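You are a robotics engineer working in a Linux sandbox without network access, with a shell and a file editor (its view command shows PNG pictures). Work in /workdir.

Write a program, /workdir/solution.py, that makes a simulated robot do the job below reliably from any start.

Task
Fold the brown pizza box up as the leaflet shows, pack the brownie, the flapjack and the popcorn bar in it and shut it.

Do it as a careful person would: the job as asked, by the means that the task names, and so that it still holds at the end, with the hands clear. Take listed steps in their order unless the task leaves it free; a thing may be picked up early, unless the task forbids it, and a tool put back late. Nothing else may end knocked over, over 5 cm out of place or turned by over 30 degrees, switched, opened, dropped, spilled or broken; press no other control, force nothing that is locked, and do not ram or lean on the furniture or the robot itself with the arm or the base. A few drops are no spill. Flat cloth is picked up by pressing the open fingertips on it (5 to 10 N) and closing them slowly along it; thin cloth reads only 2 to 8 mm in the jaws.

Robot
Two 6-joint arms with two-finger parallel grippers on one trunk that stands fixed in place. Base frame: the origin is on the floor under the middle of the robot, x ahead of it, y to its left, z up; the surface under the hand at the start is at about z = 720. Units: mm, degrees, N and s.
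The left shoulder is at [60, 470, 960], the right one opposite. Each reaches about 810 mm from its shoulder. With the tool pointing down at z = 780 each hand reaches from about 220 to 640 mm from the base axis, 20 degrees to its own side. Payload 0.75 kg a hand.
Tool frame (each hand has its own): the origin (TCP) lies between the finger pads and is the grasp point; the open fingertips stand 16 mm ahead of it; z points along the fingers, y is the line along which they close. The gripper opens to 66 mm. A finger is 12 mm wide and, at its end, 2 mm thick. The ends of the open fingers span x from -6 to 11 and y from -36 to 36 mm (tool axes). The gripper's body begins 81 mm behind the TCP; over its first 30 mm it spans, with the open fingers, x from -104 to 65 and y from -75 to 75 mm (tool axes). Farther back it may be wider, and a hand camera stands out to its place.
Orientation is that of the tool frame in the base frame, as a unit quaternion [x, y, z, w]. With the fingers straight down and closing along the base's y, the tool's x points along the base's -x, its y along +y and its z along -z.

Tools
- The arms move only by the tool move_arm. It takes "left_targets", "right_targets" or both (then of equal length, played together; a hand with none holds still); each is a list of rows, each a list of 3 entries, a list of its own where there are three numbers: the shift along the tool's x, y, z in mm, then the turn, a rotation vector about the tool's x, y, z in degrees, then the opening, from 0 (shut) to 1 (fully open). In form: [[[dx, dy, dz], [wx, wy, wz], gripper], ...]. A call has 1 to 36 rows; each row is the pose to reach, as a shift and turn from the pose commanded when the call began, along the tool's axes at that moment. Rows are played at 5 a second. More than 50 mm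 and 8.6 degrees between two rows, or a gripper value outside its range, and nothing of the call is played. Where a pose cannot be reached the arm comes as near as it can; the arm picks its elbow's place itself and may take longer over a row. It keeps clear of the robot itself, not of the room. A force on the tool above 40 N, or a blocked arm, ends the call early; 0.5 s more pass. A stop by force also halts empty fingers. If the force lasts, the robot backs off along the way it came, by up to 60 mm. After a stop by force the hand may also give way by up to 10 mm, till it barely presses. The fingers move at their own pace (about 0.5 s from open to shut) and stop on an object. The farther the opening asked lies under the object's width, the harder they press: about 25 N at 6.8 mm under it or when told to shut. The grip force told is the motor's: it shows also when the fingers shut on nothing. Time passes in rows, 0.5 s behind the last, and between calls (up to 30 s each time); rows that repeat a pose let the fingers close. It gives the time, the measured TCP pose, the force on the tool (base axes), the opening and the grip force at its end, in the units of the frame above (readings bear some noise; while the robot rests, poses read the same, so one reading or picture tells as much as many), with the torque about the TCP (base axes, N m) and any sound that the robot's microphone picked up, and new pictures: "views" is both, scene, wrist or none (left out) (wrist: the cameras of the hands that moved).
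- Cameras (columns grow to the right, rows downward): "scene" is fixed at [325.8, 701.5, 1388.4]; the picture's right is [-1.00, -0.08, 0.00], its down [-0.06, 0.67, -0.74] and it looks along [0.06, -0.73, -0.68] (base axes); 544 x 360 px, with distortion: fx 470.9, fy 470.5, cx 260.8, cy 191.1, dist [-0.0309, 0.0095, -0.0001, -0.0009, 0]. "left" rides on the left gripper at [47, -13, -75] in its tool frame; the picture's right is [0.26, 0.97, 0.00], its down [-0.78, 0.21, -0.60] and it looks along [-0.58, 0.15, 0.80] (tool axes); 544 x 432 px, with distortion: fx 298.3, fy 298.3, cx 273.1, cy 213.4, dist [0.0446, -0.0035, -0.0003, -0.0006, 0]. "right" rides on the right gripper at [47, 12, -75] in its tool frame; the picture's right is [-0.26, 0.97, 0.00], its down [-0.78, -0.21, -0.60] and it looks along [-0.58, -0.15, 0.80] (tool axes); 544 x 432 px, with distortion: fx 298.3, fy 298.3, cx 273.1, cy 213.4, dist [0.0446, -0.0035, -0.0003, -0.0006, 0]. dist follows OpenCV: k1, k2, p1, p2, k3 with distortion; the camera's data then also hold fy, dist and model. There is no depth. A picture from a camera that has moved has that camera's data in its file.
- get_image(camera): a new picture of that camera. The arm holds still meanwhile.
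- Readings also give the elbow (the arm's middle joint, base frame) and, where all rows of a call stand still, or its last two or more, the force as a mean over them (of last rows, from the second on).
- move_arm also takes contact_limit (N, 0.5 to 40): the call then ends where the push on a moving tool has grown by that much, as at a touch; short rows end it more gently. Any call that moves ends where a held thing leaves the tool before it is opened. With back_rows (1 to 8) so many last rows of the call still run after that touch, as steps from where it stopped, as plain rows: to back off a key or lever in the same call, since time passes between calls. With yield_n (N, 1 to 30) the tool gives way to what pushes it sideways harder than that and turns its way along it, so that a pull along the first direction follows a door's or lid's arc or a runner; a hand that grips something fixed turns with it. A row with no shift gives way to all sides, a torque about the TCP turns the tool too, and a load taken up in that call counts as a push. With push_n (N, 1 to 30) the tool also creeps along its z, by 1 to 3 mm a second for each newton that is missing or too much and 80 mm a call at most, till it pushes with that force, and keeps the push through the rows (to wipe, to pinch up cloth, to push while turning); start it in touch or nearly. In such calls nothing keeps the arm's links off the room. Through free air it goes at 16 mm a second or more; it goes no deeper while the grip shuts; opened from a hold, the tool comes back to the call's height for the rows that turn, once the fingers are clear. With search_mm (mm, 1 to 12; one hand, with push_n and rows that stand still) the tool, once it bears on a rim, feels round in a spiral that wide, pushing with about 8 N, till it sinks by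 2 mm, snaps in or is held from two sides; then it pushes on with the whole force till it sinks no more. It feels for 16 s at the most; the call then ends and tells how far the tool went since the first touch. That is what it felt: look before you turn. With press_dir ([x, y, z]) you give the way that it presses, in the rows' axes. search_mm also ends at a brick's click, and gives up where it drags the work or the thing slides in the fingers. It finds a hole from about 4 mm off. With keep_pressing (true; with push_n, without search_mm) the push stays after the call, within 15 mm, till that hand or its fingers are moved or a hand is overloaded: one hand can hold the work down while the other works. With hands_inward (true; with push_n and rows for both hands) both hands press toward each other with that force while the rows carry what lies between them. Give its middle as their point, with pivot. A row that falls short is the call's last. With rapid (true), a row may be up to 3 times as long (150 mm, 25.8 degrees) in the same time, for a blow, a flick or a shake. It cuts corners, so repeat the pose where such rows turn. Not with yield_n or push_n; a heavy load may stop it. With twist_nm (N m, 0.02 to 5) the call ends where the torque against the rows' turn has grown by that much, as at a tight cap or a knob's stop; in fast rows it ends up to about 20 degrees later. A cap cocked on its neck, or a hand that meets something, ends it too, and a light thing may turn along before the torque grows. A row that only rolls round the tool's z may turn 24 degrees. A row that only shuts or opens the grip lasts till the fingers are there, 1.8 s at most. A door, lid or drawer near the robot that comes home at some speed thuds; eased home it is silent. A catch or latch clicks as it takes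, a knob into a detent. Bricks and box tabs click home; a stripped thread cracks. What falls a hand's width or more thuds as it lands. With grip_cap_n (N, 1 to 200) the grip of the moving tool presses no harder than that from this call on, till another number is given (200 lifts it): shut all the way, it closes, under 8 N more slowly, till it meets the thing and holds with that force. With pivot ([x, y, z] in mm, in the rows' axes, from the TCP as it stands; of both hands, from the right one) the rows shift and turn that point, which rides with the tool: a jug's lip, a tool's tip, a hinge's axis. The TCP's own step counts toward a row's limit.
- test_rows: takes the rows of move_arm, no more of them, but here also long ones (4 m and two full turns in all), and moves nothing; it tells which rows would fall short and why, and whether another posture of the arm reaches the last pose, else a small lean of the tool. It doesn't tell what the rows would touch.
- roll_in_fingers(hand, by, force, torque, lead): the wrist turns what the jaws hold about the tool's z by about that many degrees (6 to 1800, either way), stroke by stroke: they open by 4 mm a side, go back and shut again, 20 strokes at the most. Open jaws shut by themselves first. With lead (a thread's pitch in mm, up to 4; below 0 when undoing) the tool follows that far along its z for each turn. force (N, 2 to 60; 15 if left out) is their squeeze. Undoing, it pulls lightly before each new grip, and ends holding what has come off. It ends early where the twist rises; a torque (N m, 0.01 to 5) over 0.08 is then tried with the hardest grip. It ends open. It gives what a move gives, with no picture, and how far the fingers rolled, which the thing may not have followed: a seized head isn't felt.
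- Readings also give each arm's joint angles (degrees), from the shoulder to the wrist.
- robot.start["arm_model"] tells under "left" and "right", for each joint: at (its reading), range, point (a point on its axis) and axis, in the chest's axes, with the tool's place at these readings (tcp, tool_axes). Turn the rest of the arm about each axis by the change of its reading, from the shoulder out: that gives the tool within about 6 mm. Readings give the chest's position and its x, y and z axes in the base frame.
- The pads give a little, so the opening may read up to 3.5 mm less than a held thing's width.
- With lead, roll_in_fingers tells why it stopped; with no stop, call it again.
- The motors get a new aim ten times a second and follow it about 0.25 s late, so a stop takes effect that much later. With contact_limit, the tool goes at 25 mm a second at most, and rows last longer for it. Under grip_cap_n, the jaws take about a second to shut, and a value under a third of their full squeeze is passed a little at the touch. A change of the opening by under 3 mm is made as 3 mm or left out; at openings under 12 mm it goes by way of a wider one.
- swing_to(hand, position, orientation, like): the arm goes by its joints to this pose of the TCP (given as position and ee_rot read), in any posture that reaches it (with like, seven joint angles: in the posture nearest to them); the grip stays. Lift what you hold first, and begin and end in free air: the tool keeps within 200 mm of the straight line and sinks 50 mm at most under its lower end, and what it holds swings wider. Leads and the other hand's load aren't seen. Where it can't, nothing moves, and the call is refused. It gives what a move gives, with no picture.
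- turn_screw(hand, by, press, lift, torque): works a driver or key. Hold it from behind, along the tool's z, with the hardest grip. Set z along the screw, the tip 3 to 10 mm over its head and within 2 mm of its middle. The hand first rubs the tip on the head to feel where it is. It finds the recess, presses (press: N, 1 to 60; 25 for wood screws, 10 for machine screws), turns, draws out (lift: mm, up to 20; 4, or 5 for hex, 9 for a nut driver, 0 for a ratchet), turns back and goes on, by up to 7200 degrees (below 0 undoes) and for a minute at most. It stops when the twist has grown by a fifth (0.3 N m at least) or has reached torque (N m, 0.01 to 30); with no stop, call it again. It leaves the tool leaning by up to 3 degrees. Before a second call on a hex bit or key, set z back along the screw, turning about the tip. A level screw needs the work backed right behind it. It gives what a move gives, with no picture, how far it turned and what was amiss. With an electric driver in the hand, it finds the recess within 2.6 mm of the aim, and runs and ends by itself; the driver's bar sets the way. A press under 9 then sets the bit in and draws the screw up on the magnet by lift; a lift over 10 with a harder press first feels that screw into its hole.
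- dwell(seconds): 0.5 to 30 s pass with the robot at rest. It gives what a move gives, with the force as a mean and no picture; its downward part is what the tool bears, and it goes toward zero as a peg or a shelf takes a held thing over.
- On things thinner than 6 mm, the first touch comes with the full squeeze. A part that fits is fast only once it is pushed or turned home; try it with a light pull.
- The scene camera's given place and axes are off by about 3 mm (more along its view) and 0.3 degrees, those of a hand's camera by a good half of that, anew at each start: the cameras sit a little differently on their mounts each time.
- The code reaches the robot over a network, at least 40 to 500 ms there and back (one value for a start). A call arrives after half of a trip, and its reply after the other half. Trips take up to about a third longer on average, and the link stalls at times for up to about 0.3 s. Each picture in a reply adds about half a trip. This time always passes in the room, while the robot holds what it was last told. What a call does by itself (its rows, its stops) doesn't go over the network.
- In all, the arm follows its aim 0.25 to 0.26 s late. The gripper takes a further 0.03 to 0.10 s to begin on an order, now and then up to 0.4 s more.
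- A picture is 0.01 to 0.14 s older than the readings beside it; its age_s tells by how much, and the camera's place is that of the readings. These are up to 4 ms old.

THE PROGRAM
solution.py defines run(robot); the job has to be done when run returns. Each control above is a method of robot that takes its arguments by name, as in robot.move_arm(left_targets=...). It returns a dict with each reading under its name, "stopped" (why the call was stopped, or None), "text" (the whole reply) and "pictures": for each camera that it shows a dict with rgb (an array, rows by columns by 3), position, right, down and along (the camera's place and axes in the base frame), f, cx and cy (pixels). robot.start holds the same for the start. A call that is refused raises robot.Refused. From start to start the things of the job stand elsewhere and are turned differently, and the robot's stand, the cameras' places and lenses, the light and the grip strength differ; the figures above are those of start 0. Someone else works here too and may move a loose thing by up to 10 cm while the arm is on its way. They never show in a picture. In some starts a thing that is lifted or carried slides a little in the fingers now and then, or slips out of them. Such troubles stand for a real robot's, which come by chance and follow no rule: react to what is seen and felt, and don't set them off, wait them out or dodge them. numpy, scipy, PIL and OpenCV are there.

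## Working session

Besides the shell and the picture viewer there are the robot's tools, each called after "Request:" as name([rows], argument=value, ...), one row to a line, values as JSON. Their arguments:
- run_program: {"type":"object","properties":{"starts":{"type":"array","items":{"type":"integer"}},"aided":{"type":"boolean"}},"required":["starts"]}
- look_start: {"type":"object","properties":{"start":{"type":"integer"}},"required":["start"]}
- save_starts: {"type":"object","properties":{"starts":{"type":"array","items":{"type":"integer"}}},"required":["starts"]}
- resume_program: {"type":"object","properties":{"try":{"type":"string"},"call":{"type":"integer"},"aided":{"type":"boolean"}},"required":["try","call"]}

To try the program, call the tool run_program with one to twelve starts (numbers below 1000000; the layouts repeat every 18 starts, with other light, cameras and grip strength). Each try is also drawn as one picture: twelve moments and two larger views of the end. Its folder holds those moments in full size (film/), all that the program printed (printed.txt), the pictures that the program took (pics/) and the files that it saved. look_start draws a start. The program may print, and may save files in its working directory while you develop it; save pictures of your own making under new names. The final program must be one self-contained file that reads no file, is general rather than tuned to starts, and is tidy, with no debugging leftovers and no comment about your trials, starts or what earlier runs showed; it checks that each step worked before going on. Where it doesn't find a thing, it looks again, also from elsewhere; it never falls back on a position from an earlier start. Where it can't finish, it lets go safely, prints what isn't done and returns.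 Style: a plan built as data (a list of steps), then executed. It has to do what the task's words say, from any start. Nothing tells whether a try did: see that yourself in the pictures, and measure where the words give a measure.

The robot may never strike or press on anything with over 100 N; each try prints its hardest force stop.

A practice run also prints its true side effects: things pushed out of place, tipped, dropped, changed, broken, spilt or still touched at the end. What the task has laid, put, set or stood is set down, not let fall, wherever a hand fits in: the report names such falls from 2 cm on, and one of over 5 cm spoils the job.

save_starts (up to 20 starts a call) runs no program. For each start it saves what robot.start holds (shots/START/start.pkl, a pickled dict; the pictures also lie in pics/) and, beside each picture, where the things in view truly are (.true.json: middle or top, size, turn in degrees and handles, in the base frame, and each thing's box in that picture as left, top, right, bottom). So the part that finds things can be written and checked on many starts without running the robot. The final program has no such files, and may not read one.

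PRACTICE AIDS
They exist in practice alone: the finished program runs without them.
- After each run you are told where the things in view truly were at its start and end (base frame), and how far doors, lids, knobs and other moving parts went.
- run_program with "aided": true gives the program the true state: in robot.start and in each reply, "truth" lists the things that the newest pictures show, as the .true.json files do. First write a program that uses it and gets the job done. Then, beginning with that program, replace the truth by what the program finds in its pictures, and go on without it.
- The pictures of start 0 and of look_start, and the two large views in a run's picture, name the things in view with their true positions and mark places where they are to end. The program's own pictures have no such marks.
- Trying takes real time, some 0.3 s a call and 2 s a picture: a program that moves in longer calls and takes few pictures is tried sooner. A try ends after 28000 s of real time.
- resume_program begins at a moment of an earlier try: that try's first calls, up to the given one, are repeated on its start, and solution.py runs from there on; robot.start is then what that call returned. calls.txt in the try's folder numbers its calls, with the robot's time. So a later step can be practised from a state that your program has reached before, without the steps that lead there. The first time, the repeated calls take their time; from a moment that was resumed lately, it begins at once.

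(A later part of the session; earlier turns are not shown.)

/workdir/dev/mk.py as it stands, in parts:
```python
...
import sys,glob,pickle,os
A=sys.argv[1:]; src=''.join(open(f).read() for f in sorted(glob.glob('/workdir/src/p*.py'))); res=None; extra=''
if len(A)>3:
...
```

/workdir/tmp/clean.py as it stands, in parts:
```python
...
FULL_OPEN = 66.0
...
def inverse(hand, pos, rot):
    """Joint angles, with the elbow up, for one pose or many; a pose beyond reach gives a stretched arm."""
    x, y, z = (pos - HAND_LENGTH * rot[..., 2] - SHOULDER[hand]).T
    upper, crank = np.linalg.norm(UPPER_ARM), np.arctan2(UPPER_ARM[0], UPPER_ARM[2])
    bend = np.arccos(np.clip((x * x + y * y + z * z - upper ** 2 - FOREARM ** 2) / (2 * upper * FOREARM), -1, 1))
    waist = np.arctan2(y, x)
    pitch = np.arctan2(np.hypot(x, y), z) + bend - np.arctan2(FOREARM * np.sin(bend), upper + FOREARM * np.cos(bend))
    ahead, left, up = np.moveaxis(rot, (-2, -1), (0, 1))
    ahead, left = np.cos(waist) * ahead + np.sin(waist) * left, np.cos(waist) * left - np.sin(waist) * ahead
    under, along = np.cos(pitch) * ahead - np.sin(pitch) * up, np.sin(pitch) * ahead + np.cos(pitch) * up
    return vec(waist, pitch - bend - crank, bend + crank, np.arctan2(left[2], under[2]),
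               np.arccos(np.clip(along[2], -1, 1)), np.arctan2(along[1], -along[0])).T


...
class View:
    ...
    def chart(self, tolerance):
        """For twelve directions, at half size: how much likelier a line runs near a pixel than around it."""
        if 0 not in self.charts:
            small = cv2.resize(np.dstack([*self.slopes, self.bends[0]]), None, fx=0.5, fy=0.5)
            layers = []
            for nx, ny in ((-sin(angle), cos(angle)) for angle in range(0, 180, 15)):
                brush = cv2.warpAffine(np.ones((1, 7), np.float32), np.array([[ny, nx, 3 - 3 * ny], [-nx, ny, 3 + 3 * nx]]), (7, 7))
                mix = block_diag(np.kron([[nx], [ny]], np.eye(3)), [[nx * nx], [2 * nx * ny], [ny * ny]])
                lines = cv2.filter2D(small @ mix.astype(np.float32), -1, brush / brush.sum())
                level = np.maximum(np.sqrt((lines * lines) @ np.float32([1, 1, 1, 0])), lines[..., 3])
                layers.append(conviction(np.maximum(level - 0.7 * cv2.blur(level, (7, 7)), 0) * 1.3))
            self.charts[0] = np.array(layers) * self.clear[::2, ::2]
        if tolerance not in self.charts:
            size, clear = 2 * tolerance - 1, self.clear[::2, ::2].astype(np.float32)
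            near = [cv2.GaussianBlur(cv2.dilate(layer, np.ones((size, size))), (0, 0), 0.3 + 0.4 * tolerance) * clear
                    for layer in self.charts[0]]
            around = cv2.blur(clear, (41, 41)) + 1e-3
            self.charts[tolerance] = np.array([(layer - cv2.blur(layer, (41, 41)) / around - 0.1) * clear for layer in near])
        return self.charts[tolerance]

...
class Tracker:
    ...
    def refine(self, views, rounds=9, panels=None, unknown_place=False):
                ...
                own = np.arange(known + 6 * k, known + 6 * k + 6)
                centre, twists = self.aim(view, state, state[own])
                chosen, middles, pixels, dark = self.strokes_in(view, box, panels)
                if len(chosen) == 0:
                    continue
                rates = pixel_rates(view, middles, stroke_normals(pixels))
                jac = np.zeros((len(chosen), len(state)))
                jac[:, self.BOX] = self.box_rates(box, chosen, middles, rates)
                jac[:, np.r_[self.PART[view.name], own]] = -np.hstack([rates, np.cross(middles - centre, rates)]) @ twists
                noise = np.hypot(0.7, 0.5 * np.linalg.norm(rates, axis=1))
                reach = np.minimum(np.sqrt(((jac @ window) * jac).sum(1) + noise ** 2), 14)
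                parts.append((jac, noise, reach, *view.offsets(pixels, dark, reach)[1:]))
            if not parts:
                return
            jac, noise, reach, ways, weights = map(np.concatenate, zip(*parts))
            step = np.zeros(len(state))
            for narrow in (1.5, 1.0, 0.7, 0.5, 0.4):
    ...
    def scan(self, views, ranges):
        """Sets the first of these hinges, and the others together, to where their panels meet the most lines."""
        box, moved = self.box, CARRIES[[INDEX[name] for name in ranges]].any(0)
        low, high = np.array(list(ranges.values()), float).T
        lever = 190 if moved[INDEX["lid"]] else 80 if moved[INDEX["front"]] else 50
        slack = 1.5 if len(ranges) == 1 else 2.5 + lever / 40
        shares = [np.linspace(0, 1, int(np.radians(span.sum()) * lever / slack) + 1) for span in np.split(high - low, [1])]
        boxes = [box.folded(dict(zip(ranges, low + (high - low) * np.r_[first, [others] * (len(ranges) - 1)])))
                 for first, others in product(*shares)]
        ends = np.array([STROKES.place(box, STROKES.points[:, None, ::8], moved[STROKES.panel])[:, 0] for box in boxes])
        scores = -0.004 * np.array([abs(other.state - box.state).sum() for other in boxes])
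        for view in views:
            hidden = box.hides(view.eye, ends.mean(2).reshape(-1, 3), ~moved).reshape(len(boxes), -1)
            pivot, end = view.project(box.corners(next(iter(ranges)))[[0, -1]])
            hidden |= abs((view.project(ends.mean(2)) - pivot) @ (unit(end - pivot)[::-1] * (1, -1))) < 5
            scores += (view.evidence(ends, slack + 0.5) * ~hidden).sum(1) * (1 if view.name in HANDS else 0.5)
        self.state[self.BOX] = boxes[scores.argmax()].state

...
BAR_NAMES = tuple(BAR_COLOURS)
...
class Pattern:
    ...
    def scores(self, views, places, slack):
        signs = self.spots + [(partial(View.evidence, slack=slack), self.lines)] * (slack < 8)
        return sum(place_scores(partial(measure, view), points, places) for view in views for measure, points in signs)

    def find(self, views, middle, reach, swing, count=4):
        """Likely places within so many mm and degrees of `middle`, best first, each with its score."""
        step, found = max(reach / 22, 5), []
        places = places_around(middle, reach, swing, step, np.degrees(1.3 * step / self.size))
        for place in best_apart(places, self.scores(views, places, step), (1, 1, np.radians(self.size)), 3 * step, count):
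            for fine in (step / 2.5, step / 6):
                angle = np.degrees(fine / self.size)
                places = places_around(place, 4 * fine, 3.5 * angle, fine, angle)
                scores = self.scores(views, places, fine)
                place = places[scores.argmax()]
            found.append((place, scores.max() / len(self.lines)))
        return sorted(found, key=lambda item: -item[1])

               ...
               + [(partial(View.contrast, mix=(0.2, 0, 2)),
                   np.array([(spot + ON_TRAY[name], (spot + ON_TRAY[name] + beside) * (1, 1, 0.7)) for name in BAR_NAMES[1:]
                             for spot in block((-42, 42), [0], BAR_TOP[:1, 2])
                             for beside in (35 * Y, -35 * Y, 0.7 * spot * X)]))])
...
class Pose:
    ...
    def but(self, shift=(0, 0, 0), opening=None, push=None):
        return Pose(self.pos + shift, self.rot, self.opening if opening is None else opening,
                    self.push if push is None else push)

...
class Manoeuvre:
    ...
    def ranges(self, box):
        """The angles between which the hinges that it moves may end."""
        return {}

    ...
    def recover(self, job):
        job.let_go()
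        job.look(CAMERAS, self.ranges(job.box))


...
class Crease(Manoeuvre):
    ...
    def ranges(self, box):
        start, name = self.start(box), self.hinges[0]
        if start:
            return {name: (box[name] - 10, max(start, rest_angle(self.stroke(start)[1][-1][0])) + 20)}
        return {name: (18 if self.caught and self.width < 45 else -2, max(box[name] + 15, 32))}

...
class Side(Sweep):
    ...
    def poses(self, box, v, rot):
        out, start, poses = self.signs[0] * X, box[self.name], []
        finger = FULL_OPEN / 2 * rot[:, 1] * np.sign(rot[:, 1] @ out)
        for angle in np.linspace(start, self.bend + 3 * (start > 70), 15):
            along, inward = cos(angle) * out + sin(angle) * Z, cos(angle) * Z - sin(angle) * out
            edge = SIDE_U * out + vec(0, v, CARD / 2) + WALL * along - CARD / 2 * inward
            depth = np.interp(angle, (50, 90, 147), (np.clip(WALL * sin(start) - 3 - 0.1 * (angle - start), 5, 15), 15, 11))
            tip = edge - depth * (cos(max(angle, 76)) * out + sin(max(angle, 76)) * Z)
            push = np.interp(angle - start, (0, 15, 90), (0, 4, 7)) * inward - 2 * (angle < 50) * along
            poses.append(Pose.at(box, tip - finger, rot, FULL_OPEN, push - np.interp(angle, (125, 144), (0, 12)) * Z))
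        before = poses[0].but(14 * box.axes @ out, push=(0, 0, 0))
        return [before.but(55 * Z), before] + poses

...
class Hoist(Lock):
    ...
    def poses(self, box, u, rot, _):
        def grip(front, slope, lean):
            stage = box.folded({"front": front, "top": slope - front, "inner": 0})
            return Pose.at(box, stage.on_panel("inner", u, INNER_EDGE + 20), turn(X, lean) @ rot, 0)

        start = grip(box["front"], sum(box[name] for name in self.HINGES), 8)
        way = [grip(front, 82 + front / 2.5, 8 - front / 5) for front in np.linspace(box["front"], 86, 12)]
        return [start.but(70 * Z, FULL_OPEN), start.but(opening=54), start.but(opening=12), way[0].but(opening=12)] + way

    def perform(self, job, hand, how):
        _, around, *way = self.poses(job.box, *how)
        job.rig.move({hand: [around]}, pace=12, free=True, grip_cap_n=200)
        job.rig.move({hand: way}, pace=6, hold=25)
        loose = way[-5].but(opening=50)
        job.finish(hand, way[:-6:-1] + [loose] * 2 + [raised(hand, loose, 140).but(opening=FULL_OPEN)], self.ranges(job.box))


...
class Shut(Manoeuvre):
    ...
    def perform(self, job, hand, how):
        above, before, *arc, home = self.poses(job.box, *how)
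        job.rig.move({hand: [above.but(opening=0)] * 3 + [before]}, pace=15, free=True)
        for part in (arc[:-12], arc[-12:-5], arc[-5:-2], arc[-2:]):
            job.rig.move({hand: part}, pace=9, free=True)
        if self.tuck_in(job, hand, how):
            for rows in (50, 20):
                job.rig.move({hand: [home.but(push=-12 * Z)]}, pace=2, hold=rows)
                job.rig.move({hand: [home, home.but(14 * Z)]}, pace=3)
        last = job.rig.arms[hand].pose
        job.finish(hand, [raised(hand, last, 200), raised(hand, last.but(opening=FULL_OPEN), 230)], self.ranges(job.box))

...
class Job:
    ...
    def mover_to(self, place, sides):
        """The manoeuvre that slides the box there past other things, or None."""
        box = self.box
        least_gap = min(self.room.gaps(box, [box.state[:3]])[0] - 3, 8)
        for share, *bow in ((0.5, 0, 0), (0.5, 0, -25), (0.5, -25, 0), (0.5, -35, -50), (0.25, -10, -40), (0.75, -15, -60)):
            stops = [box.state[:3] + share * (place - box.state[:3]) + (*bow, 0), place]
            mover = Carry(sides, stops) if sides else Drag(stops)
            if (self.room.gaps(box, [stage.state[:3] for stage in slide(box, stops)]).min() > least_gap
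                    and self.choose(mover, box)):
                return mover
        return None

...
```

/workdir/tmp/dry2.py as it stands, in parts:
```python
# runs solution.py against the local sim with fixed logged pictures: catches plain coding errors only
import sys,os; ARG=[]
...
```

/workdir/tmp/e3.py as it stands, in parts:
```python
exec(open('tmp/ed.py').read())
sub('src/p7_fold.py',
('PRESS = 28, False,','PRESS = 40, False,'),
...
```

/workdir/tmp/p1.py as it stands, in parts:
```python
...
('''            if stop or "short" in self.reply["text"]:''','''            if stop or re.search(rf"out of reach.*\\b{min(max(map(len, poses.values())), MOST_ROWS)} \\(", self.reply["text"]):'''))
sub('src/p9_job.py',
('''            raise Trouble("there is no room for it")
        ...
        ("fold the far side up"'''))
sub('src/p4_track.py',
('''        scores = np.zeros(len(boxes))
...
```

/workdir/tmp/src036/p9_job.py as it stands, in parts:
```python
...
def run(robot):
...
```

```bash
cd /workdir; python3 - <<'E'
import glob,ast
exec(open('tmp/ed.py').read())
def rep(f,a,b):
    s=open(f).read(); assert s.count(a)==1,(f,a); open(f,'w').write(s.replace(a,b))
rep('src/p3_view.py','np.ones((1, 7), np.float32), np.array([[ny','np.ones((1, 7), np.float32),\n'+' '*39+'np.array([[ny')
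rep('src/p3_view.py','- 0.1) * clear for layer in near])','- 0.1) * clear\n'+' '*47+'for layer in near])')
rep('src/p4_track.py','jac[:, np.r_[self.PART[view.name], own]] = -np.hstack([rates, np.cross(middles - centre, rates)]) @ twists','jac[:, np.r_[self.PART[view.name], own]] = (\n'+' '*20+'-np.hstack([rates, np.cross(middles - centre, rates)]) @ twists)')
rep('src/p4_track.py','/ slack) + 1) for span in np.split','/ slack) + 1)\n'+' '*18+'for span in np.split')
rep('src/p4b_things.py','self.scores(views, places, step), (1, 1, np.radians','self.scores(views, places, step),\n'+' '*32+'(1, 1, np.radians')
rep('src/p4b_things.py',' for name in BAR_NAMES[1:]\n'+' '*29+'for spot in','\n'+' '*29+'for name in BAR_NAMES[1:] for spot in')
rep('src/p7_fold.py','np.interp(angle, (50, 90, 147), (np.clip','np.interp(angle, (50, 90, 147),\n'+' '*30+'(np.clip')
rep('src/p7_fold.py','start.but(opening=12), way[0].but(opening=12)] + way','start.but(opening=12),\n'+' '*16+'way[0].but(opening=12)] + way')
rep('src/p7_fold.py','140).but(opening=FULL_OPEN)], self.ranges(job.box))','140).but(opening=FULL_OPEN)],\n'+' '*19+'self.ranges(job.box))')
rep('src/p7_fold.py','230)], self.ranges(job.box))','230)],\n'+' '*19+'self.ranges(job.box))')
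rep('src/p9_job.py','(0.5, -25, 0), (0.5, -35, -50),','(0.5, -25, 0),\n'+' '*28+'(0.5, -35, -50),')
s=''.join(open(f).read() for f in sorted(glob.glob('src/p*.py'))).rstrip()+'\n'
assert ast.dump(ast.parse(s))==ast.dump(ast.parse(open('tmp/clean.py').read()))
open('solution.py','w').write(s); open('tmp/clean037.py','w').write(s)
print(max(map(len,s.split('\n'))),len(s.split('\n')))
E
cat dev/hook.py dev/aided.py dev/tail.py | cut -c1-220; python3 -c "import solution; print(solution.run)"
```

```text
120 2321

# ---- development recorder
import pickle, time, traceback
np.set_printoptions(precision=1, suppress=True, linewidth=200)
def LOG(*a):
    with open('log.txt','a') as f: print(*a,file=f)
SH={'front wall':'front','wall top':'top','inner wall':'inner','back wall':'back','lid':'lid','lid flap':'flap','right side':'near side','right front ear':'near front ear','right back ear':'near back ear','right lid wing
def ABB(n): return ''.join(w[0] for w in n.split()).upper() if ' ' in n else n
class Rec:
    tag=''; watch=None
    def __init__(s,robot):
        s.r=robot; s.start=robot.start; s.Refused=robot.Refused; s.n=0; s.rig=None; s.ang={}; s.box=None; s.things={}; s.last_full=0; s.note('start',robot.start,{})
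    def note(s,name,r,k):
        o=''
        for p in r.get('pictures',{}).values(): p['n']=s.n
        if 'left_position' in r: s.last_full=s.n
        for t in r.get('pictures') and r.get('truth') or []: s.things[t['name']]=t
        if r.get('pictures') and r.get('truth'):
            T={t['name'][16:]:t for t in r['truth'] if t['name'].startswith('brown p')}
            if '' in T: o=f"TRUE {T['']['centre']} {T['']['yaw']%360} t{T['']['tilt']} "; s.box=vec(*T['']['centre'][:2],T['']['yaw']%360)
            for n,t in T.items():
                if n in SH: s.ang[SH[n]]=t['now']
            o+=' '.join(f"{ABB(SH[n])}={t['now']:.0f}" for n,t in T.items() if n in SH and abs(t['now'])>.6)
        e=''; want={}
        for h in HANDS:
            if h+'_targets' in k and s.rig:
                a=s.rig.arms[h]; B=s.rig.tracker.box.axes; want[h]=(a.command,a.joints,a.sense,a.droop.copy(),a.pose.push)
                m=a.measured(r); tz=vec(*[min((m.pos+m.rot@vec(x,sg*m.opening/2,z))[2]-720 for x,z in((-1.6,16.3),(8,16.9))) for sg in(-1,1)])
                if tz.max()<8: e+=f"z{tz} "
                e+=f"{h[0]}{len(k[h+'_targets'])}: e{(a.measured(r).pos-a.pose.pos)@B} F{(vec(*r[h+'_wrist_force'])@B).round()} T{(vec(*r[h+'_torque'])@m.rot)[0]:.2f} g{r[h+'_grip_width']}/{r[h+'_gripper_force']} "
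        extra=[l for l in r.get('text','').split('\n') if l and not l.startswith(('left_','right_','chest','time','left joints','right joints','taken','stops so'))]
        LOG(s.n,f"t{r.get('time',0):.0f}",Rec.tag,name[:3],e,o,('!! '+str(extra)[:200]) if r.get('stopped') or extra else '')
        d=dict(r,tag=Rec.tag,n=s.n,want=want,pictures={c:dict(p,rgb=None) for c,p in r.get('pictures',{}).items()},track=s.rig.tracker.state.copy() if s.rig else None)
        with open('log.pkl','ab') as f: pickle.dump(d,f)
        for c,p in r.get('pictures',{}).items(): cv2.imwrite(f'{c}_{s.n:03d}_{Rec.tag.replace(" ","")}.jpg',p['rgb'][...,::-1],[1,98,cv2.IMWRITE_JPEG_SAMPLING_FACTOR,cv2.IMWRITE_JPEG_SAMPLING_FACTOR_444])
    def __getattr__(s,name):
        def call(**k):
            if name=='move_arm' and Rec.watch: k['views']=Rec.watch
            r=getattr(s.r,name)(**k); s.n+=1; s.note(name,r,k); return r
        return call
def EST(tr): b=tr.box; return f"EST {b.state[:3]} "+' '.join(f"{ABB(p.name)}={b[p.name]:.0f}" for p in PANELS[1:] if abs(b[p.name])>.6)
_reaches=Arm.reaches
def reaches_logged(self,pose):
    ok=_reaches(self,pose)
    if not ok: Arm.last_miss=(Rec.tag,self.hand,np.degrees(self.readings_for(pose)))
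    return ok
Arm.reaches=reaches_logged

_move=Rig.move; WATCH=None
def move_watched(self,paths,**k):
    global MOST_ROWS
    if WATCH and not k.get('free') and (max(map(len,paths.values()))>4 or Rec.tag=='s6' and 'left' in paths): MOST_ROWS,Rec.watch=WATCH
    try: return _move(self,paths,**k)
    finally: MOST_ROWS,Rec.watch=36,None
Rig.move=move_watched

# ---- development logging (the truth is only written down)
def DUMP(f,**d):
    with open(f,'ab') as f: pickle.dump(d,f)
def OUT(*a):
    LOG('==',*a)
    with open('out.txt','a') as f: print(*a,file=f)
REC=[]; T0=time.time(); LIMIT=75*60; WATCHES={}; BY={}
_View=View.__init__
def view_init(s,name,reply):
    if name in reply.get('pictures',{}): _View(s,name,reply); s.n=reply['pictures'][name].get('n',0); s.base=REC[0].last_full
View.__init__=view_init
_locate=Tracker.locate
def locate_logged(tr,views,ranges,slid,guesses=()):
    rec=REC[0]; pri=tr.state.copy(),tr.spread.copy(); t=time.process_time(); ok=_locate(tr,views,ranges,slid,guesses); f,n=tr.support(views).sum(1)
    LOG('     ',rec.looks,EST(tr),f'sup {f/(n+1e-9):.2f}/{n:.0f} {time.process_time()-t:.1f}s')
    if not ok: OUT(f'LOST@{rec.looks}/{slid}')
    DUMP('looks.pkl',views=[(v.name,v.n,v.base) for v in views],ranges=ranges,slid=slid,prior=pri,post=(tr.state.copy(),tr.spread.copy()),ang=dict(rec.ang),box=rec.box,mounts=tr.mounts,tag=Rec.tag,ok=ok,bars={n:b.place f
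    return ok
Tracker.locate=locate_logged
_blocate=Bar.locate
def blocate(b,view,reach,sure=.7):
    p=b.place; ok=_blocate(b,view,reach,sure); (LOG if ok else OUT)('bar',view.n,reach,ok,p,b.place-p,'%.2f'%b.sureness(view,b.place)); return ok
Bar.locate=blocate
_find=Pattern.find
def pfind(s,*a):
    r=_find(s,*a)
    if s in(TRAY,LEAFLET): LOG('tray' if s is TRAY else 'leaflet',r[0][0],'%.2f'%r[0][1])
    return r
Pattern.find=pfind
_attempt=Job.attempt
def attempt_logged(job,m):
    r=job.rig.robot; n=r.n; before=dict(r.ang); old=job.box; tr=job.rig.tracker; t=time.process_time()
    if time.time()-T0>LIMIT: raise KeyError('time')
    DUMP('states.pkl',call=r.last_full,tag=Rec.tag,track=(tr.state,tr.spread,tr.mounts),arms={h:(a.droop,a.sense,a.command,a.joints,a.most_force,vars(a.pose)) for h,a in job.rig.arms.items()},room=vars(job.room),bars={k:
    try: _attempt(job,m)
    except Trouble as e:
        OUT(n,'!',e)
        if 'no room' in str(e) and m.tries<7: raise KeyError('no room')
        raise
    B=job.box; ch=[p.name for p in PANELS[1:] if abs(r.ang.get(p.name,0)-before.get(p.name,0))>2.5 or abs(B[p.name]-old[p.name])>6]
    OUT(n,type(m).__name__,*[B.state[:3].round()]*hasattr(m,'stops'),' '.join(f'{ABB(k)}={B[k]:.0f}'+(f'/{r.ang[k]:.0f}' if k in r.ang and abs(r.ang[k]-B[k])>2.5 else '') for k in ch),*[B.to_box(m.bar.origin)[:2].round()
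Job.attempt=attempt_logged
def run(robot):
    cv2.setNumThreads(1); rec=Rec(robot); REC.append(rec); rec.looks=0; job=Job(rec); rec.rig=job.rig; Rec.tag='survey'; plan=build_plan()
    if RESUME:
        d=pickle.loads(RESUME); tr=job.rig.tracker; tr.state,tr.spread,tr.mounts=d['track']; rec.ang={**d['ang'],**rec.ang}; job.room=Room.__new__(Room); vars(job.room).update(d['room'])
        for h,a in job.rig.arms.items(): a.droop,a.sense,a.command,a.joints,a.most_force,p=d['arms'][h]; a.pose=Pose(**p)
        job.bars.update({k:Bar(*b,[]) for k,b in d['bars'].items()}); job.look(CAMERAS,{})
    else: job.survey()
    for i in range(*STEPS):
        globals()['WATCH']=WATCHES.get(i)
        Rec.tag=f's{i}'; OUT(f'STEP {i} t{job.rig.reply["time"]:.0f}')
        try: job.carry_out(plan[i][1])
        except Trouble as e: OUT('FAILED',i,e); print('FAILED',i); job.let_go(); break
    OUT(f'END t{job.rig.reply["time"]:.0f} cpu{time.process_time():.0f}')
_run=run
def run(robot):
    try: _run(robot)
    except Exception as e: LOG('EXC',traceback.format_exc()[-600:],getattr(Arm,'last_miss','')); print('EXC',str(e)[:80],getattr(Arm,'last_miss',''))
<function run at 0x7f4fa524dbc0>
```

```bash
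cd /workdir; python3 - <<'E'
import glob
f='src/p9_job.py'; s=open(f).read(); s=s.replace('def run(robot):\n','def run(robot):\n    cv2.setNumThreads(1)\n'); open(f,'w').write(s)
s=''.join(open(f).read() for f in sorted(glob.glob('src/p*.py'))).rstrip()+'\n'
open('solution.py','w').write(s); open('tmp/clean037.py','w').write(s)
E
cp -r src tmp/src037; python3 -c "import solution"; tail -16 solution.py; df -h /workdir | tail -1
```

```text
        ("shut the lid", [Shut()]),
    ]


def run(robot):
    cv2.setNumThreads(1)
    job, plan = Job(robot), build_plan()
    try:
        job.survey()
        while plan:
            job.carry_out(plan[0][1])
            plan.pop(0)
        print("The box is folded, packed and shut.")
    except Trouble as trouble:
        job.let_go()
        print(f"Stopped because {trouble}. Not done: {'; '.join(goal for goal, _ in plan)}.")
/dev/vda        252G   11G   71G  14% /
```

Request:
run_program(starts=[108,110,112,113,114,115,116,119,120,123,124,125], aided=false)

```text
start 108: the program ran to its end; ended at 1555 s after 555 calls; force stops 0; side effects: none; picture: runs/037_start108/film.png
truly, at the start (base frame, mm): brown pizza box middle [369.0, -119.0, 721.0], turned -165.0 degrees; brownie middle [451.0, 268.0, 736.0], turned -119.0 degrees; brown pizza box inside top [370.0, -121.0, 723.0], turned -165.0 degrees; flapjack middle [511.0, 232.0, 736.0], turned -123.0 degrees; popcorn bar middle [571.0, 196.0, 736.0], turned -120.0 degrees; brown pizza box right side middle [262.0, -149.0, 721.0], turned to 0.0 degrees (shut 90.0, open 0.0); brown pizza box front wall middle [339.0, -7.0, 721.0], turned to -0.0 degrees (shut 90.0, open 0.0); brown pizza box wall top middle [331.0, 20.0, 721.0], turned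 to -0.0 degrees (shut 90.0, open 0.0); brown pizza box right front ear middle [231.0, -35.0, 721.0], turned to -0.0 degrees (shut 90.0, open 0.0); brown pizza box left side middle [477.0, -90.0, 721.0], turned to 0.0 degrees (shut 90.0, open 0.0); brown pizza box back wall middle [400.0, -231.0, 721.0], turned to -0.0 degrees (shut 90.0, open 0.0); brown pizza box inner wall middle [324.0, 46.0, 721.0], turned to 0.0 degrees (shut 90.0, open 0.0); brown pizza box left front ear middle [445.0, 23.0, 721.0], turned to -0.0 degrees (shut 90.0, open 0.0); brown pizza box right back ear middle [293.0, -260.0, 721.0], turned to 0.0 degrees (shut 90.0, open 0.0); brown pizza box left back ear middle [507.0, -202.0, 721.0], turned to 0.0 degrees (shut 90.0, open 0.0); small baking tray middle [511.0, 232.0, 723.0], turned -121.0 degrees
truly, at the end (base frame, mm): brown pizza box wall top middle [391.0, 60.0, 771.0], turned to 87.3 degrees (shut 90.0, open 0.0); brown pizza box lid flap middle [391.0, 52.0, 755.0], turned to 88.2 degrees (shut 90.0, open 0.0); brown pizza box front wall middle [391.0, 63.0, 746.0], turned to 89.4 degrees (shut 90.0, open 0.0); brown pizza box inner wall middle [391.0, 56.0, 747.0], turned to 91.9 degrees (shut 90.0, open 0.0); brown pizza box lid middle [395.0, -36.0, 773.0], turned to 91.3 degrees (shut 90.0, open 0.0); brown pizza box left lid wing middle [476.0, -29.0, 753.0], turned to 92.0 degrees (shut 90.0, open 0.0); brown pizza box right lid wing middle [314.0, -36.0, 753.0], turned to 93.4 degrees (shut 90.0, open 0.0); brown pizza box left side middle [480.0, -25.0, 746.0], turned to 91.5 degrees (shut 90.0, open 0.0); brown pizza box right side middle [309.0, -32.0, 746.0], turned to 91.3 degrees (shut 90.0, open 0.0); brown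 pizza box back wall middle [399.0, -121.0, 746.0], turned to 87.4 degrees (shut 90.0, open 0.0); small baking tray middle [511.0, 232.0, 723.0], turned -121.0 degrees; leaflet middle [692.0, -143.0, 853.0], turned -100.0 degrees
truly, parts that move: brown pizza box right side turns from 90 (shut) to 0 (open) degrees: 0 at the start, 0 to 153.2 on the way, 91.3 at the end; brown pizza box front wall turns from 90 (shut) to 0 (open) degrees: -0 at the start, -1 to 90.5 on the way, 89.4 at the end; brown pizza box wall top turns from 90 (shut) to 0 (open) degrees: -0 at the start, -0 to 97.8 on the way, 87.3 at the end; brown pizza box right front ear turns from 90 (shut) to 0 (open) degrees: -0 at the start, -53.5 to 165.3 on the way, 89.6 at the end; brown pizza box left side turns from 90 (shut) to 0 (open) degrees: 0 at the start, 0 to 159.3 on the way, 91.5 at the end; brown pizza box back wall turns from 90 (shut) to 0 (open) degrees: -0 at the start, -0.3 to 90.6 on the way, 87.4 at the end; brown pizza box inner wall turns from 90 (shut) to 0 (open) degrees: 0 at the start, -1.4 to 109.7 on the way, 91.9 at the end; brown pizza box left front ear turns from 90 (shut) to 0 (open) degrees: -0 at the start, -73.3 to 168.6 on the way, 89.6 at the end
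The box is folded, packed and shut.

start 110: the program ran to its end; ended at 1178 s after 497 calls; force stops 0; side effects: none; picture: runs/037_start110/film.png
truly, at the start (base frame, mm): brown pizza box middle [298.0, -31.0, 721.0], turned 176.0 degrees; brownie middle [450.0, 344.0, 736.0], turned 71.0 degrees; brown pizza box inside top [298.0, -33.0, 723.0], turned 176.0 degrees; flapjack middle [384.0, 369.0, 736.0], turned 67.0 degrees; popcorn bar middle [319.0, 394.0, 736.0], turned 70.0 degrees; brown pizza box front wall middle [306.0, 85.0, 721.0], turned to -0.0 degrees (shut 90.0, open 0.0); brown pizza box wall top middle [308.0, 113.0, 721.0], turned to -0.0 degrees (shut 90.0, open 0.0); brown pizza box right side middle [187.0, -24.0, 721.0], turned to 0.0 degrees (shut 90.0, open 0.0); brown pizza box right front ear middle [195.0, 93.0, 721.0], turned to -0.0 degrees (shut 90.0, open 0.0); brown pizza box inner wall middle [309.0, 140.0, 721.0], turned to 0.0 degrees (shut 90.0, open 0.0); brown pizza box left side middle [409.0, -38.0, 721.0], turned to 0.0 degrees (shut 90.0, open 0.0); brown pizza box left front ear middle [417.0, 79.0, 721.0], turned to -0.0 degrees (shut 90.0, open 0.0); brown pizza box back wall middle [291.0, -147.0, 721.0], turned to -0.0 degrees (shut 90.0, open 0.0); small baking tray middle [384.0, 369.0, 723.0], turned 69.0 degrees; brown pizza box right back ear middle [180.0, -140.0, 721.0], turned to 0.0 degrees (shut 90.0, open 0.0); brown pizza box left back ear middle [401.0, -154.0, 721.0], turned to 0.0 degrees (shut 90.0, open 0.0)
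truly, at the end (base frame, mm): brown pizza box inside top [376.0, -36.0, 723.0], turned -178.0 degrees; brown pizza box wall top middle [373.0, 55.0, 771.0], turned to 87.5 degrees (shut 90.0, open 0.0); brown pizza box front wall middle [373.0, 58.0, 746.0], turned to 89.4 degrees (shut 90.0, open 0.0); brown pizza box lid flap middle [373.0, 46.0, 749.0], turned to 86.7 degrees (shut 90.0, open 0.0); brown pizza box inner wall middle [373.0, 51.0, 747.0], turned to 91.7 degrees (shut 90.0, open 0.0); brown pizza box lid middle [376.0, -41.0, 770.0], turned to 93.0 degrees (shut 90.0, open 0.0); brown pizza box left lid wing middle [457.0, -35.0, 751.0], turned to 93.4 degrees (shut 90.0, open 0.0); brown pizza box left side middle [462.0, -31.0, 746.0], turned to 91.5 degrees (shut 90.0, open 0.0); brown pizza box right lid wing middle [295.0, -41.0, 751.0], turned to 91.3 degrees (shut 90.0, open 0.0); brown pizza box right side middle [290.0, -37.0, 746.0], turned to 91.3 degrees (shut 90.0, open 0.0); brown pizza box back wall middle [380.0, -127.0, 746.0], turned to 87.5 degrees (shut 90.0, open 0.0); leaflet middle [622.0, 17.0, 853.0], turned -98.0 degrees; small baking tray middle [384.0, 369.0, 723.0], turned 69.0 degrees
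truly, parts that move: brown pizza box front wall turns from 90 (shut) to 0 (open) degrees: -0 at the start, -0.1 to 90.5 on the way, 89.4 at the end; brown pizza box wall top turns from 90 (shut) to 0 (open) degrees: -0 at the start, -0 to 98.9 on the way, 87.5 at the end; brown pizza box right side turns from 90 (shut) to 0 (open) degrees: 0 at the start, 0 to 158 on the way, 91.3 at the end; brown pizza box right front ear turns from 90 (shut) to 0 (open) degrees: -0 at the start, -69.3 to 170.2 on the way, 89.6 at the end; brown pizza box inner wall turns from 90 (shut) to 0 (open) degrees: 0 at the start, 0 to 104.7 on the way, 91.7 at the end; brown pizza box left side turns from 90 (shut) to 0 (open) degrees: 0 at the start, 0 to 159.2 on the way, 91.5 at the end; brown pizza box left front ear turns from 90 (shut) to 0 (open) degrees: -0 at the start, -73.1 to 168.3 on the way, 89.6 at the end; brown pizza box back wall turns from 90 (shut) to 0 (open) degrees: -0 at the start, -0.2 to 90.5 on the way, 87.5 at the end
The box is folded, packed and shut.

start 112: the program ran to its end; ended at 1536 s after 650 calls; force stops 0; side effects: none; picture: runs/037_start112/film.png
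truly, at the start (base frame, mm): brown pizza box middle [356.0, -246.0, 721.0], turned -166.0 degrees; brownie middle [484.0, 246.0, 736.0], turned 162.0 degrees; brown pizza box inside top [357.0, -247.0, 723.0], turned -166.0 degrees; flapjack middle [460.0, 180.0, 736.0], turned 158.0 degrees; popcorn bar middle [436.0, 114.0, 736.0], turned 161.0 degrees; brown pizza box front wall middle [329.0, -133.0, 721.0], turned to -0.0 degrees (shut 90.0, open 0.0); brown pizza box left side middle [464.0, -219.0, 721.0], turned to 0.0 degrees (shut 90.0, open 0.0); brown pizza box wall top middle [322.0, -106.0, 721.0], turned to -0.0 degrees (shut 90.0, open 0.0); brown pizza box left front ear middle [436.0, -105.0, 721.0], turned to -0.0 degrees (shut 90.0, open 0.0); brown pizza box inner wall middle [315.0, -79.0, 721.0], turned to 0.0 degrees (shut 90.0, open 0.0); brown pizza box right side middle [249.0, -272.0, 721.0], turned to 0.0 degrees (shut 90.0, open 0.0); brown pizza box back wall middle [384.0, -358.0, 721.0], turned to -0.0 degrees (shut 90.0, open 0.0); brown pizza box left back ear middle [492.0, -331.0, 721.0], turned to 0.0 degrees (shut 90.0, open 0.0); brown pizza box right back ear middle [277.0, -385.0, 721.0], turned to 0.0 degrees (shut 90.0, open 0.0); leaflet middle [668.0, -218.0, 853.0], turned -80.0 degrees; small baking tray middle [460.0, 180.0, 723.0], turned 160.0 degrees
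truly, at the end (base frame, mm): brown pizza box inside top [400.0, -55.0, 723.0], turned -178.0 degrees; brown pizza box wall top middle [398.0, 35.0, 771.0], turned to 88.0 degrees (shut 90.0, open 0.0); brown pizza box lid flap middle [398.0, 26.0, 752.0], turned to 87.7 degrees (shut 90.0, open 0.0); brown pizza box front wall middle [398.0, 38.0, 746.0], turned to 89.4 degrees (shut 90.0, open 0.0); brown pizza box inner wall middle [398.0, 31.0, 747.0], turned to 91.2 degrees (shut 90.0, open 0.0); brown pizza box lid middle [401.0, -61.0, 771.0], turned to 91.9 degrees (shut 90.0, open 0.0); brown pizza box left lid wing middle [482.0, -55.0, 752.0], turned to 91.6 degrees (shut 90.0, open 0.0); brown pizza box right lid wing middle [319.0, -60.0, 752.0], turned to 92.2 degrees (shut 90.0, open 0.0); small baking tray middle [460.0, 180.0, 723.0], turned 160.0 degrees; brown pizza box left side middle [486.0, -51.0, 746.0], turned to 91.5 degrees (shut 90.0, open 0.0); brown pizza box right side middle [314.0, -56.0, 746.0], turned to 89.6 degrees (shut 90.0, open 0.0); brown pizza box back wall middle [403.0, -146.0, 746.0], turned to 87.4 degrees (shut 90.0, open 0.0); leaflet middle [668.0, -218.0, 853.0], turned -80.0 degrees
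truly, parts that move: brown pizza box front wall turns from 90 (shut) to 0 (open) degrees: -0 at the start, -1 to 90.5 on the way, 89.4 at the end; brown pizza box left side turns from 90 (shut) to 0 (open) degrees: 0 at the start, 0 to 159.7 on the way, 91.5 at the end; brown pizza box wall top turns from 90 (shut) to 0 (open) degrees: -0 at the start, -0 to 98.2 on the way, 88 at the end; brown pizza box left front ear turns from 90 (shut) to 0 (open) degrees: -0 at the start, -74.6 to 154.5 on the way, 89.6 at the end; brown pizza box inner wall turns from 90 (shut) to 0 (open) degrees: 0 at the start, -1.2 to 109.2 on the way, 91.2 at the end; brown pizza box right side turns from 90 (shut) to 0 (open) degrees: 0 at the start, 0 to 149.4 on the way, 89.6 at the end; brown pizza box back wall turns from 90 (shut) to 0 (open) degrees: -0 at the start, -0.5 to 90.6 on the way, 87.4 at the end; brown pizza box left back ear turns from 90 (shut) to 0 (open) degrees: 0 at the start, -74.6 to 172 on the way, 90.6 at the end
The box is folded, packed and shut.

start 113: the program ran to its end; ended at 2200 s after 942 calls; force stops 16, the hardest at 40 N; side effects: none; picture: runs/037_start113/film.png
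truly, at the start (base frame, mm): brown pizza box middle [291.0, -183.0, 721.0], turned -160.0 degrees; brownie middle [431.0, 243.0, 736.0], turned 135.0 degrees; brown pizza box inside top [292.0, -184.0, 723.0], turned -160.0 degrees; flapjack middle [380.0, 195.0, 736.0], turned 131.0 degrees; popcorn bar middle [329.0, 147.0, 736.0], turned 134.0 degrees; small baking tray middle [380.0, 195.0, 723.0], turned 133.0 degrees; brown pizza box left side middle [395.0, -144.0, 721.0], turned to 0.0 degrees (shut 90.0, open 0.0); brown pizza box left front ear middle [355.0, -34.0, 721.0], turned to -0.0 degrees (shut 90.0, open 0.0); brown pizza box front wall middle [251.0, -74.0, 721.0], turned to -0.0 degrees (shut 90.0, open 0.0); brown pizza box wall top middle [241.0, -47.0, 721.0], turned to -0.0 degrees (shut 90.0, open 0.0); brown pizza box inner wall middle [232.0, -22.0, 721.0], turned to 0.0 degrees (shut 90.0, open 0.0); brown pizza box left back ear middle [435.0, -253.0, 721.0], turned to 0.0 degrees (shut 90.0, open 0.0); brown pizza box back wall middle [331.0, -292.0, 721.0], turned to -0.0 degrees (shut 90.0, open 0.0); brown pizza box right side middle [187.0, -221.0, 721.0], turned to 0.0 degrees (shut 90.0, open 0.0); leaflet middle [620.0, -257.0, 853.0], turned -96.0 degrees; brown pizza box right back ear middle [227.0, -330.0, 721.0], turned to 0.0 degrees (shut 90.0, open 0.0)
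truly, at the end (base frame, mm): brown pizza box inside top [390.0, -56.0, 723.0], turned -179.0 degrees; brown pizza box wall top middle [388.0, 34.0, 770.0], turned to 91.6 degrees (shut 90.0, open 0.0); brown pizza box lid flap middle [388.0, 26.0, 751.0], turned to 87.2 degrees (shut 90.0, open 0.0); brown pizza box front wall middle [387.0, 38.0, 746.0], turned to 89.4 degrees (shut 90.0, open 0.0); brown pizza box inner wall middle [388.0, 31.0, 746.0], turned to 87.5 degrees (shut 90.0, open 0.0); brown pizza box lid middle [390.0, -61.0, 771.0], turned to 92.4 degrees (shut 90.0, open 0.0); brown pizza box right lid wing middle [309.0, -60.0, 752.0], turned to 93.4 degrees (shut 90.0, open 0.0); brown pizza box left lid wing middle [472.0, -56.0, 752.0], turned to 90.0 degrees (shut 90.0, open 0.0); small baking tray middle [380.0, 195.0, 723.0], turned 133.0 degrees; brown pizza box right side middle [303.0, -56.0, 746.0], turned to 90.4 degrees (shut 90.0, open 0.0); brown pizza box left side middle [476.0, -52.0, 746.0], turned to 91.5 degrees (shut 90.0, open 0.0); brown pizza box back wall middle [392.0, -147.0, 746.0], turned to 87.5 degrees (shut 90.0, open 0.0); leaflet middle [620.0, -257.0, 853.0], turned -96.0 degrees
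truly, parts that move: brown pizza box left side turns from 90 (shut) to 0 (open) degrees: 0 at the start, 0 to 158 on the way, 91.5 at the end; brown pizza box left front ear turns from 90 (shut) to 0 (open) degrees: -0 at the start, -68.9 to 160.5 on the way, 89.6 at the end; brown pizza box front wall turns from 90 (shut) to 0 (open) degrees: -0 at the start, -1 to 90.5 on the way, 89.4 at the end; brown pizza box wall top turns from 90 (shut) to 0 (open) degrees: -0 at the start, -0 to 134.7 on the way, 91.6 at the end; brown pizza box inner wall turns from 90 (shut) to 0 (open) degrees: 0 at the start, -17.6 to 109 on the way, 87.5 at the end; brown pizza box left back ear turns from 90 (shut) to 0 (open) degrees: 0 at the start, -68.9 to 172 on the way, 92.7 at the end; brown pizza box back wall turns from 90 (shut) to 0 (open) degrees: -0 at the start, -0.7 to 90.6 on the way, 87.5 at the end; brown pizza box right side turns from 90 (shut) to 0 (open) degrees: 0 at the start, 0 to 153.7 on the way, 90.4 at the end
The box is folded, packed and shut.

start 114: the program ran to its end; ended at 1250 s after 509 calls; force stops 0; side effects: none; picture: runs/037_start114/film.png
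truly, at the start (base frame, mm): brown pizza box middle [306.0, -83.0, 721.0], turned -153.0 degrees; brownie middle [392.0, 375.0, 736.0], turned 109.0 degrees; brown pizza box inside top [307.0, -85.0, 723.0], turned -153.0 degrees; flapjack middle [325.0, 355.0, 736.0], turned 104.0 degrees; popcorn bar middle [258.0, 335.0, 736.0], turned 107.0 degrees; brown pizza box left side middle [405.0, -33.0, 721.0], turned to 0.0 degrees (shut 90.0, open 0.0); brown pizza box left front ear middle [351.0, 72.0, 721.0], turned to -0.0 degrees (shut 90.0, open 0.0); brown pizza box front wall middle [253.0, 20.0, 721.0], turned to -0.0 degrees (shut 90.0, open 0.0); brown pizza box wall top middle [240.0, 45.0, 721.0], turned to -0.0 degrees (shut 90.0, open 0.0); brown pizza box left back ear middle [458.0, -136.0, 721.0], turned to 0.0 degrees (shut 90.0, open 0.0); brown pizza box back wall middle [359.0, -187.0, 721.0], turned to -0.0 degrees (shut 90.0, open 0.0); small baking tray middle [325.0, 355.0, 723.0], turned 106.0 degrees; brown pizza box inner wall middle [228.0, 69.0, 721.0], turned to 0.0 degrees (shut 90.0, open 0.0); leaflet middle [609.0, -11.0, 853.0], turned -82.0 degrees; brown pizza box right side middle [207.0, -134.0, 721.0], turned to 0.0 degrees (shut 90.0, open 0.0); brown pizza box right back ear middle [260.0, -237.0, 721.0], turned to 0.0 degrees (shut 90.0, open 0.0)
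truly, at the end (base frame, mm): brown pizza box inside top [403.0, -19.0, 723.0], turned -180.0 degrees; brown pizza box wall top middle [402.0, 72.0, 771.0], turned to 86.2 degrees (shut 90.0, open 0.0); brown pizza box front wall middle [402.0, 75.0, 746.0], turned to 89.4 degrees (shut 90.0, open 0.0); brown pizza box inner wall middle [402.0, 68.0, 747.0], turned to 93.0 degrees (shut 90.0, open 0.0); brown pizza box lid flap middle [402.0, 63.0, 745.0], turned to 85.5 degrees (shut 90.0, open 0.0); brown pizza box lid middle [403.0, -24.0, 768.0], turned to 94.2 degrees (shut 90.0, open 0.0); brown pizza box right lid wing middle [321.0, -22.0, 749.0], turned to 91.6 degrees (shut 90.0, open 0.0); brown pizza box left lid wing middle [484.0, -21.0, 749.0], turned to 91.0 degrees (shut 90.0, open 0.0); brown pizza box left side middle [489.0, -16.0, 746.0], turned to 91.3 degrees (shut 90.0, open 0.0); brown pizza box right side middle [316.0, -18.0, 746.0], turned to 89.6 degrees (shut 90.0, open 0.0); brown pizza box back wall middle [403.0, -110.0, 746.0], turned to 87.6 degrees (shut 90.0, open 0.0); leaflet middle [609.0, -11.0, 853.0], turned -82.0 degrees; small baking tray middle [325.0, 355.0, 723.0], turned 106.0 degrees
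truly, parts that move: brown pizza box left side turns from 90 (shut) to 0 (open) degrees: 0 at the start, 0 to 141.9 on the way, 91.3 at the end; brown pizza box left front ear turns from 90 (shut) to 0 (open) degrees: -0 at the start, -15.6 to 167.5 on the way, 89.6 at the end; brown pizza box front wall turns from 90 (shut) to 0 (open) degrees: -0 at the start, -1 to 90.5 on the way, 89.4 at the end; brown pizza box wall top turns from 90 (shut) to 0 (open) degrees: -0 at the start, -0 to 97.4 on the way, 86.2 at the end; brown pizza box left back ear turns from 90 (shut) to 0 (open) degrees: 0 at the start, -15.6 to 172 on the way, 92.7 at the end; brown pizza box back wall turns from 90 (shut) to 0 (open) degrees: -0 at the start, -0.7 to 90.6 on the way, 87.6 at the end; brown pizza box inner wall turns from 90 (shut) to 0 (open) degrees: 0 at the start, 0 to 109.8 on the way, 93 at the end; brown pizza box right side turns from 90 (shut) to 0 (open) degrees: 0 at the start, 0 to 148.5 on the way, 89.6 at the end
The box is folded, packed and shut.

start 115: the program ran to its end; ended at 1180 s after 447 calls; force stops 0; side effects: none; picture: runs/037_start115/film.png
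truly, at the start (base frame, mm): brown pizza box middle [298.0, 31.0, 721.0], turned 148.0 degrees; brownie middle [232.0, 301.0, 736.0], turned -74.0 degrees; brown pizza box inside top [297.0, 30.0, 723.0], turned 148.0 degrees; flapjack middle [300.0, 318.0, 736.0], turned -78.0 degrees; popcorn bar middle [367.0, 335.0, 736.0], turned -75.0 degrees; brown pizza box right side middle [204.0, 90.0, 721.0], turned to 0.0 degrees (shut 90.0, open 0.0); brown pizza box front wall middle [360.0, 130.0, 721.0], turned to -0.0 degrees (shut 90.0, open 0.0); brown pizza box right front ear middle [266.0, 190.0, 721.0], turned to -0.0 degrees (shut 90.0, open 0.0); brown pizza box wall top middle [375.0, 153.0, 721.0], turned to -0.0 degrees (shut 90.0, open 0.0); brown pizza box back wall middle [236.0, -67.0, 721.0], turned to -0.0 degrees (shut 90.0, open 0.0); brown pizza box left side middle [392.0, -28.0, 721.0], turned to -0.0 degrees (shut 90.0, open 0.0); brown pizza box inner wall middle [389.0, 177.0, 721.0], turned to -0.0 degrees (shut 90.0, open 0.0); brown pizza box left front ear middle [455.0, 72.0, 721.0], turned to -0.0 degrees (shut 90.0, open 0.0); brown pizza box left back ear middle [331.0, -126.0, 721.0], turned to 0.0 degrees (shut 90.0, open 0.0); small baking tray middle [300.0, 318.0, 723.0], turned -76.0 degrees; brown pizza box lid middle [177.0, -161.0, 721.0], turned to -0.0 degrees (shut 90.0, open 0.0)
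truly, at the end (base frame, mm): brown pizza box middle [370.0, -125.0, 721.0], turned 174.0 degrees; brownie middle [231.0, 309.0, 736.0], turned -73.0 degrees; brown pizza box inside top [370.0, -127.0, 723.0], turned 174.0 degrees; flapjack middle [304.0, 318.0, 736.0], turned -73.0 degrees; popcorn bar middle [368.0, 335.0, 736.0], turned -75.0 degrees; brown pizza box right front ear middle [323.0, -31.0, 746.0], turned to 89.6 degrees (shut 90.0, open 0.0); brown pizza box wall top middle [380.0, -37.0, 771.0], turned to 88.5 degrees (shut 90.0, open 0.0); brown pizza box front wall middle [380.0, -34.0, 746.0], turned to 89.4 degrees (shut 90.0, open 0.0); small baking tray middle [300.0, 318.0, 723.0], turned -76.0 degrees; brown pizza box right side middle [284.0, -116.0, 746.0], turned to 89.8 degrees (shut 90.0, open 0.0); brown pizza box right back ear middle [301.0, -205.0, 746.0], turned to 92.7 degrees (shut 90.0, open 0.0); brown pizza box left side middle [455.0, -135.0, 746.0], turned to 91.5 degrees (shut 90.0, open 0.0); brown pizza box left back ear middle [418.0, -218.0, 745.0], turned to 92.8 degrees (shut 90.0, open 0.0); brown pizza box back wall middle [357.0, -238.0, 733.0], turned to 28.1 degrees (shut 90.0, open 0.0); leaflet middle [600.0, -33.0, 853.0], turned -92.0 degrees; brown pizza box right lid wing middle [267.0, -321.0, 802.0], turned to 94.4 degrees (shut 90.0, open 0.0)
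truly, parts that move: brown pizza box right side turns from 90 (shut) to 0 (open) degrees: 0 at the start, 0 to 150.4 on the way, 89.8 at the end; brown pizza box front wall turns from 90 (shut) to 0 (open) degrees: -0 at the start, -0.1 to 90.5 on the way, 89.4 at the end; brown pizza box right front ear turns from 90 (shut) to 0 (open) degrees: -0 at the start, -43.3 to 160.4 on the way, 89.6 at the end; brown pizza box wall top turns from 90 (shut) to 0 (open) degrees: -0 at the start, -0.1 to 98.5 on the way, 88.5 at the end; brown pizza box back wall turns from 90 (shut) to 0 (open) degrees: -0 at the start, -0.1 to 83.4 on the way, 28.1 at the end; brown pizza box left side turns from 90 (shut) to 0 (open) degrees: -0 at the start, -0 to 157.1 on the way, 91.5 at the end; brown pizza box inner wall turns from 90 (shut) to 0 (open) degrees: -0 at the start, -0 to 108.6 on the way, 90.6 at the end; brown pizza box left front ear turns from 90 (shut) to 0 (open) degrees: -0 at the start, -65.8 to 168.9 on the way, 89.6 at the end
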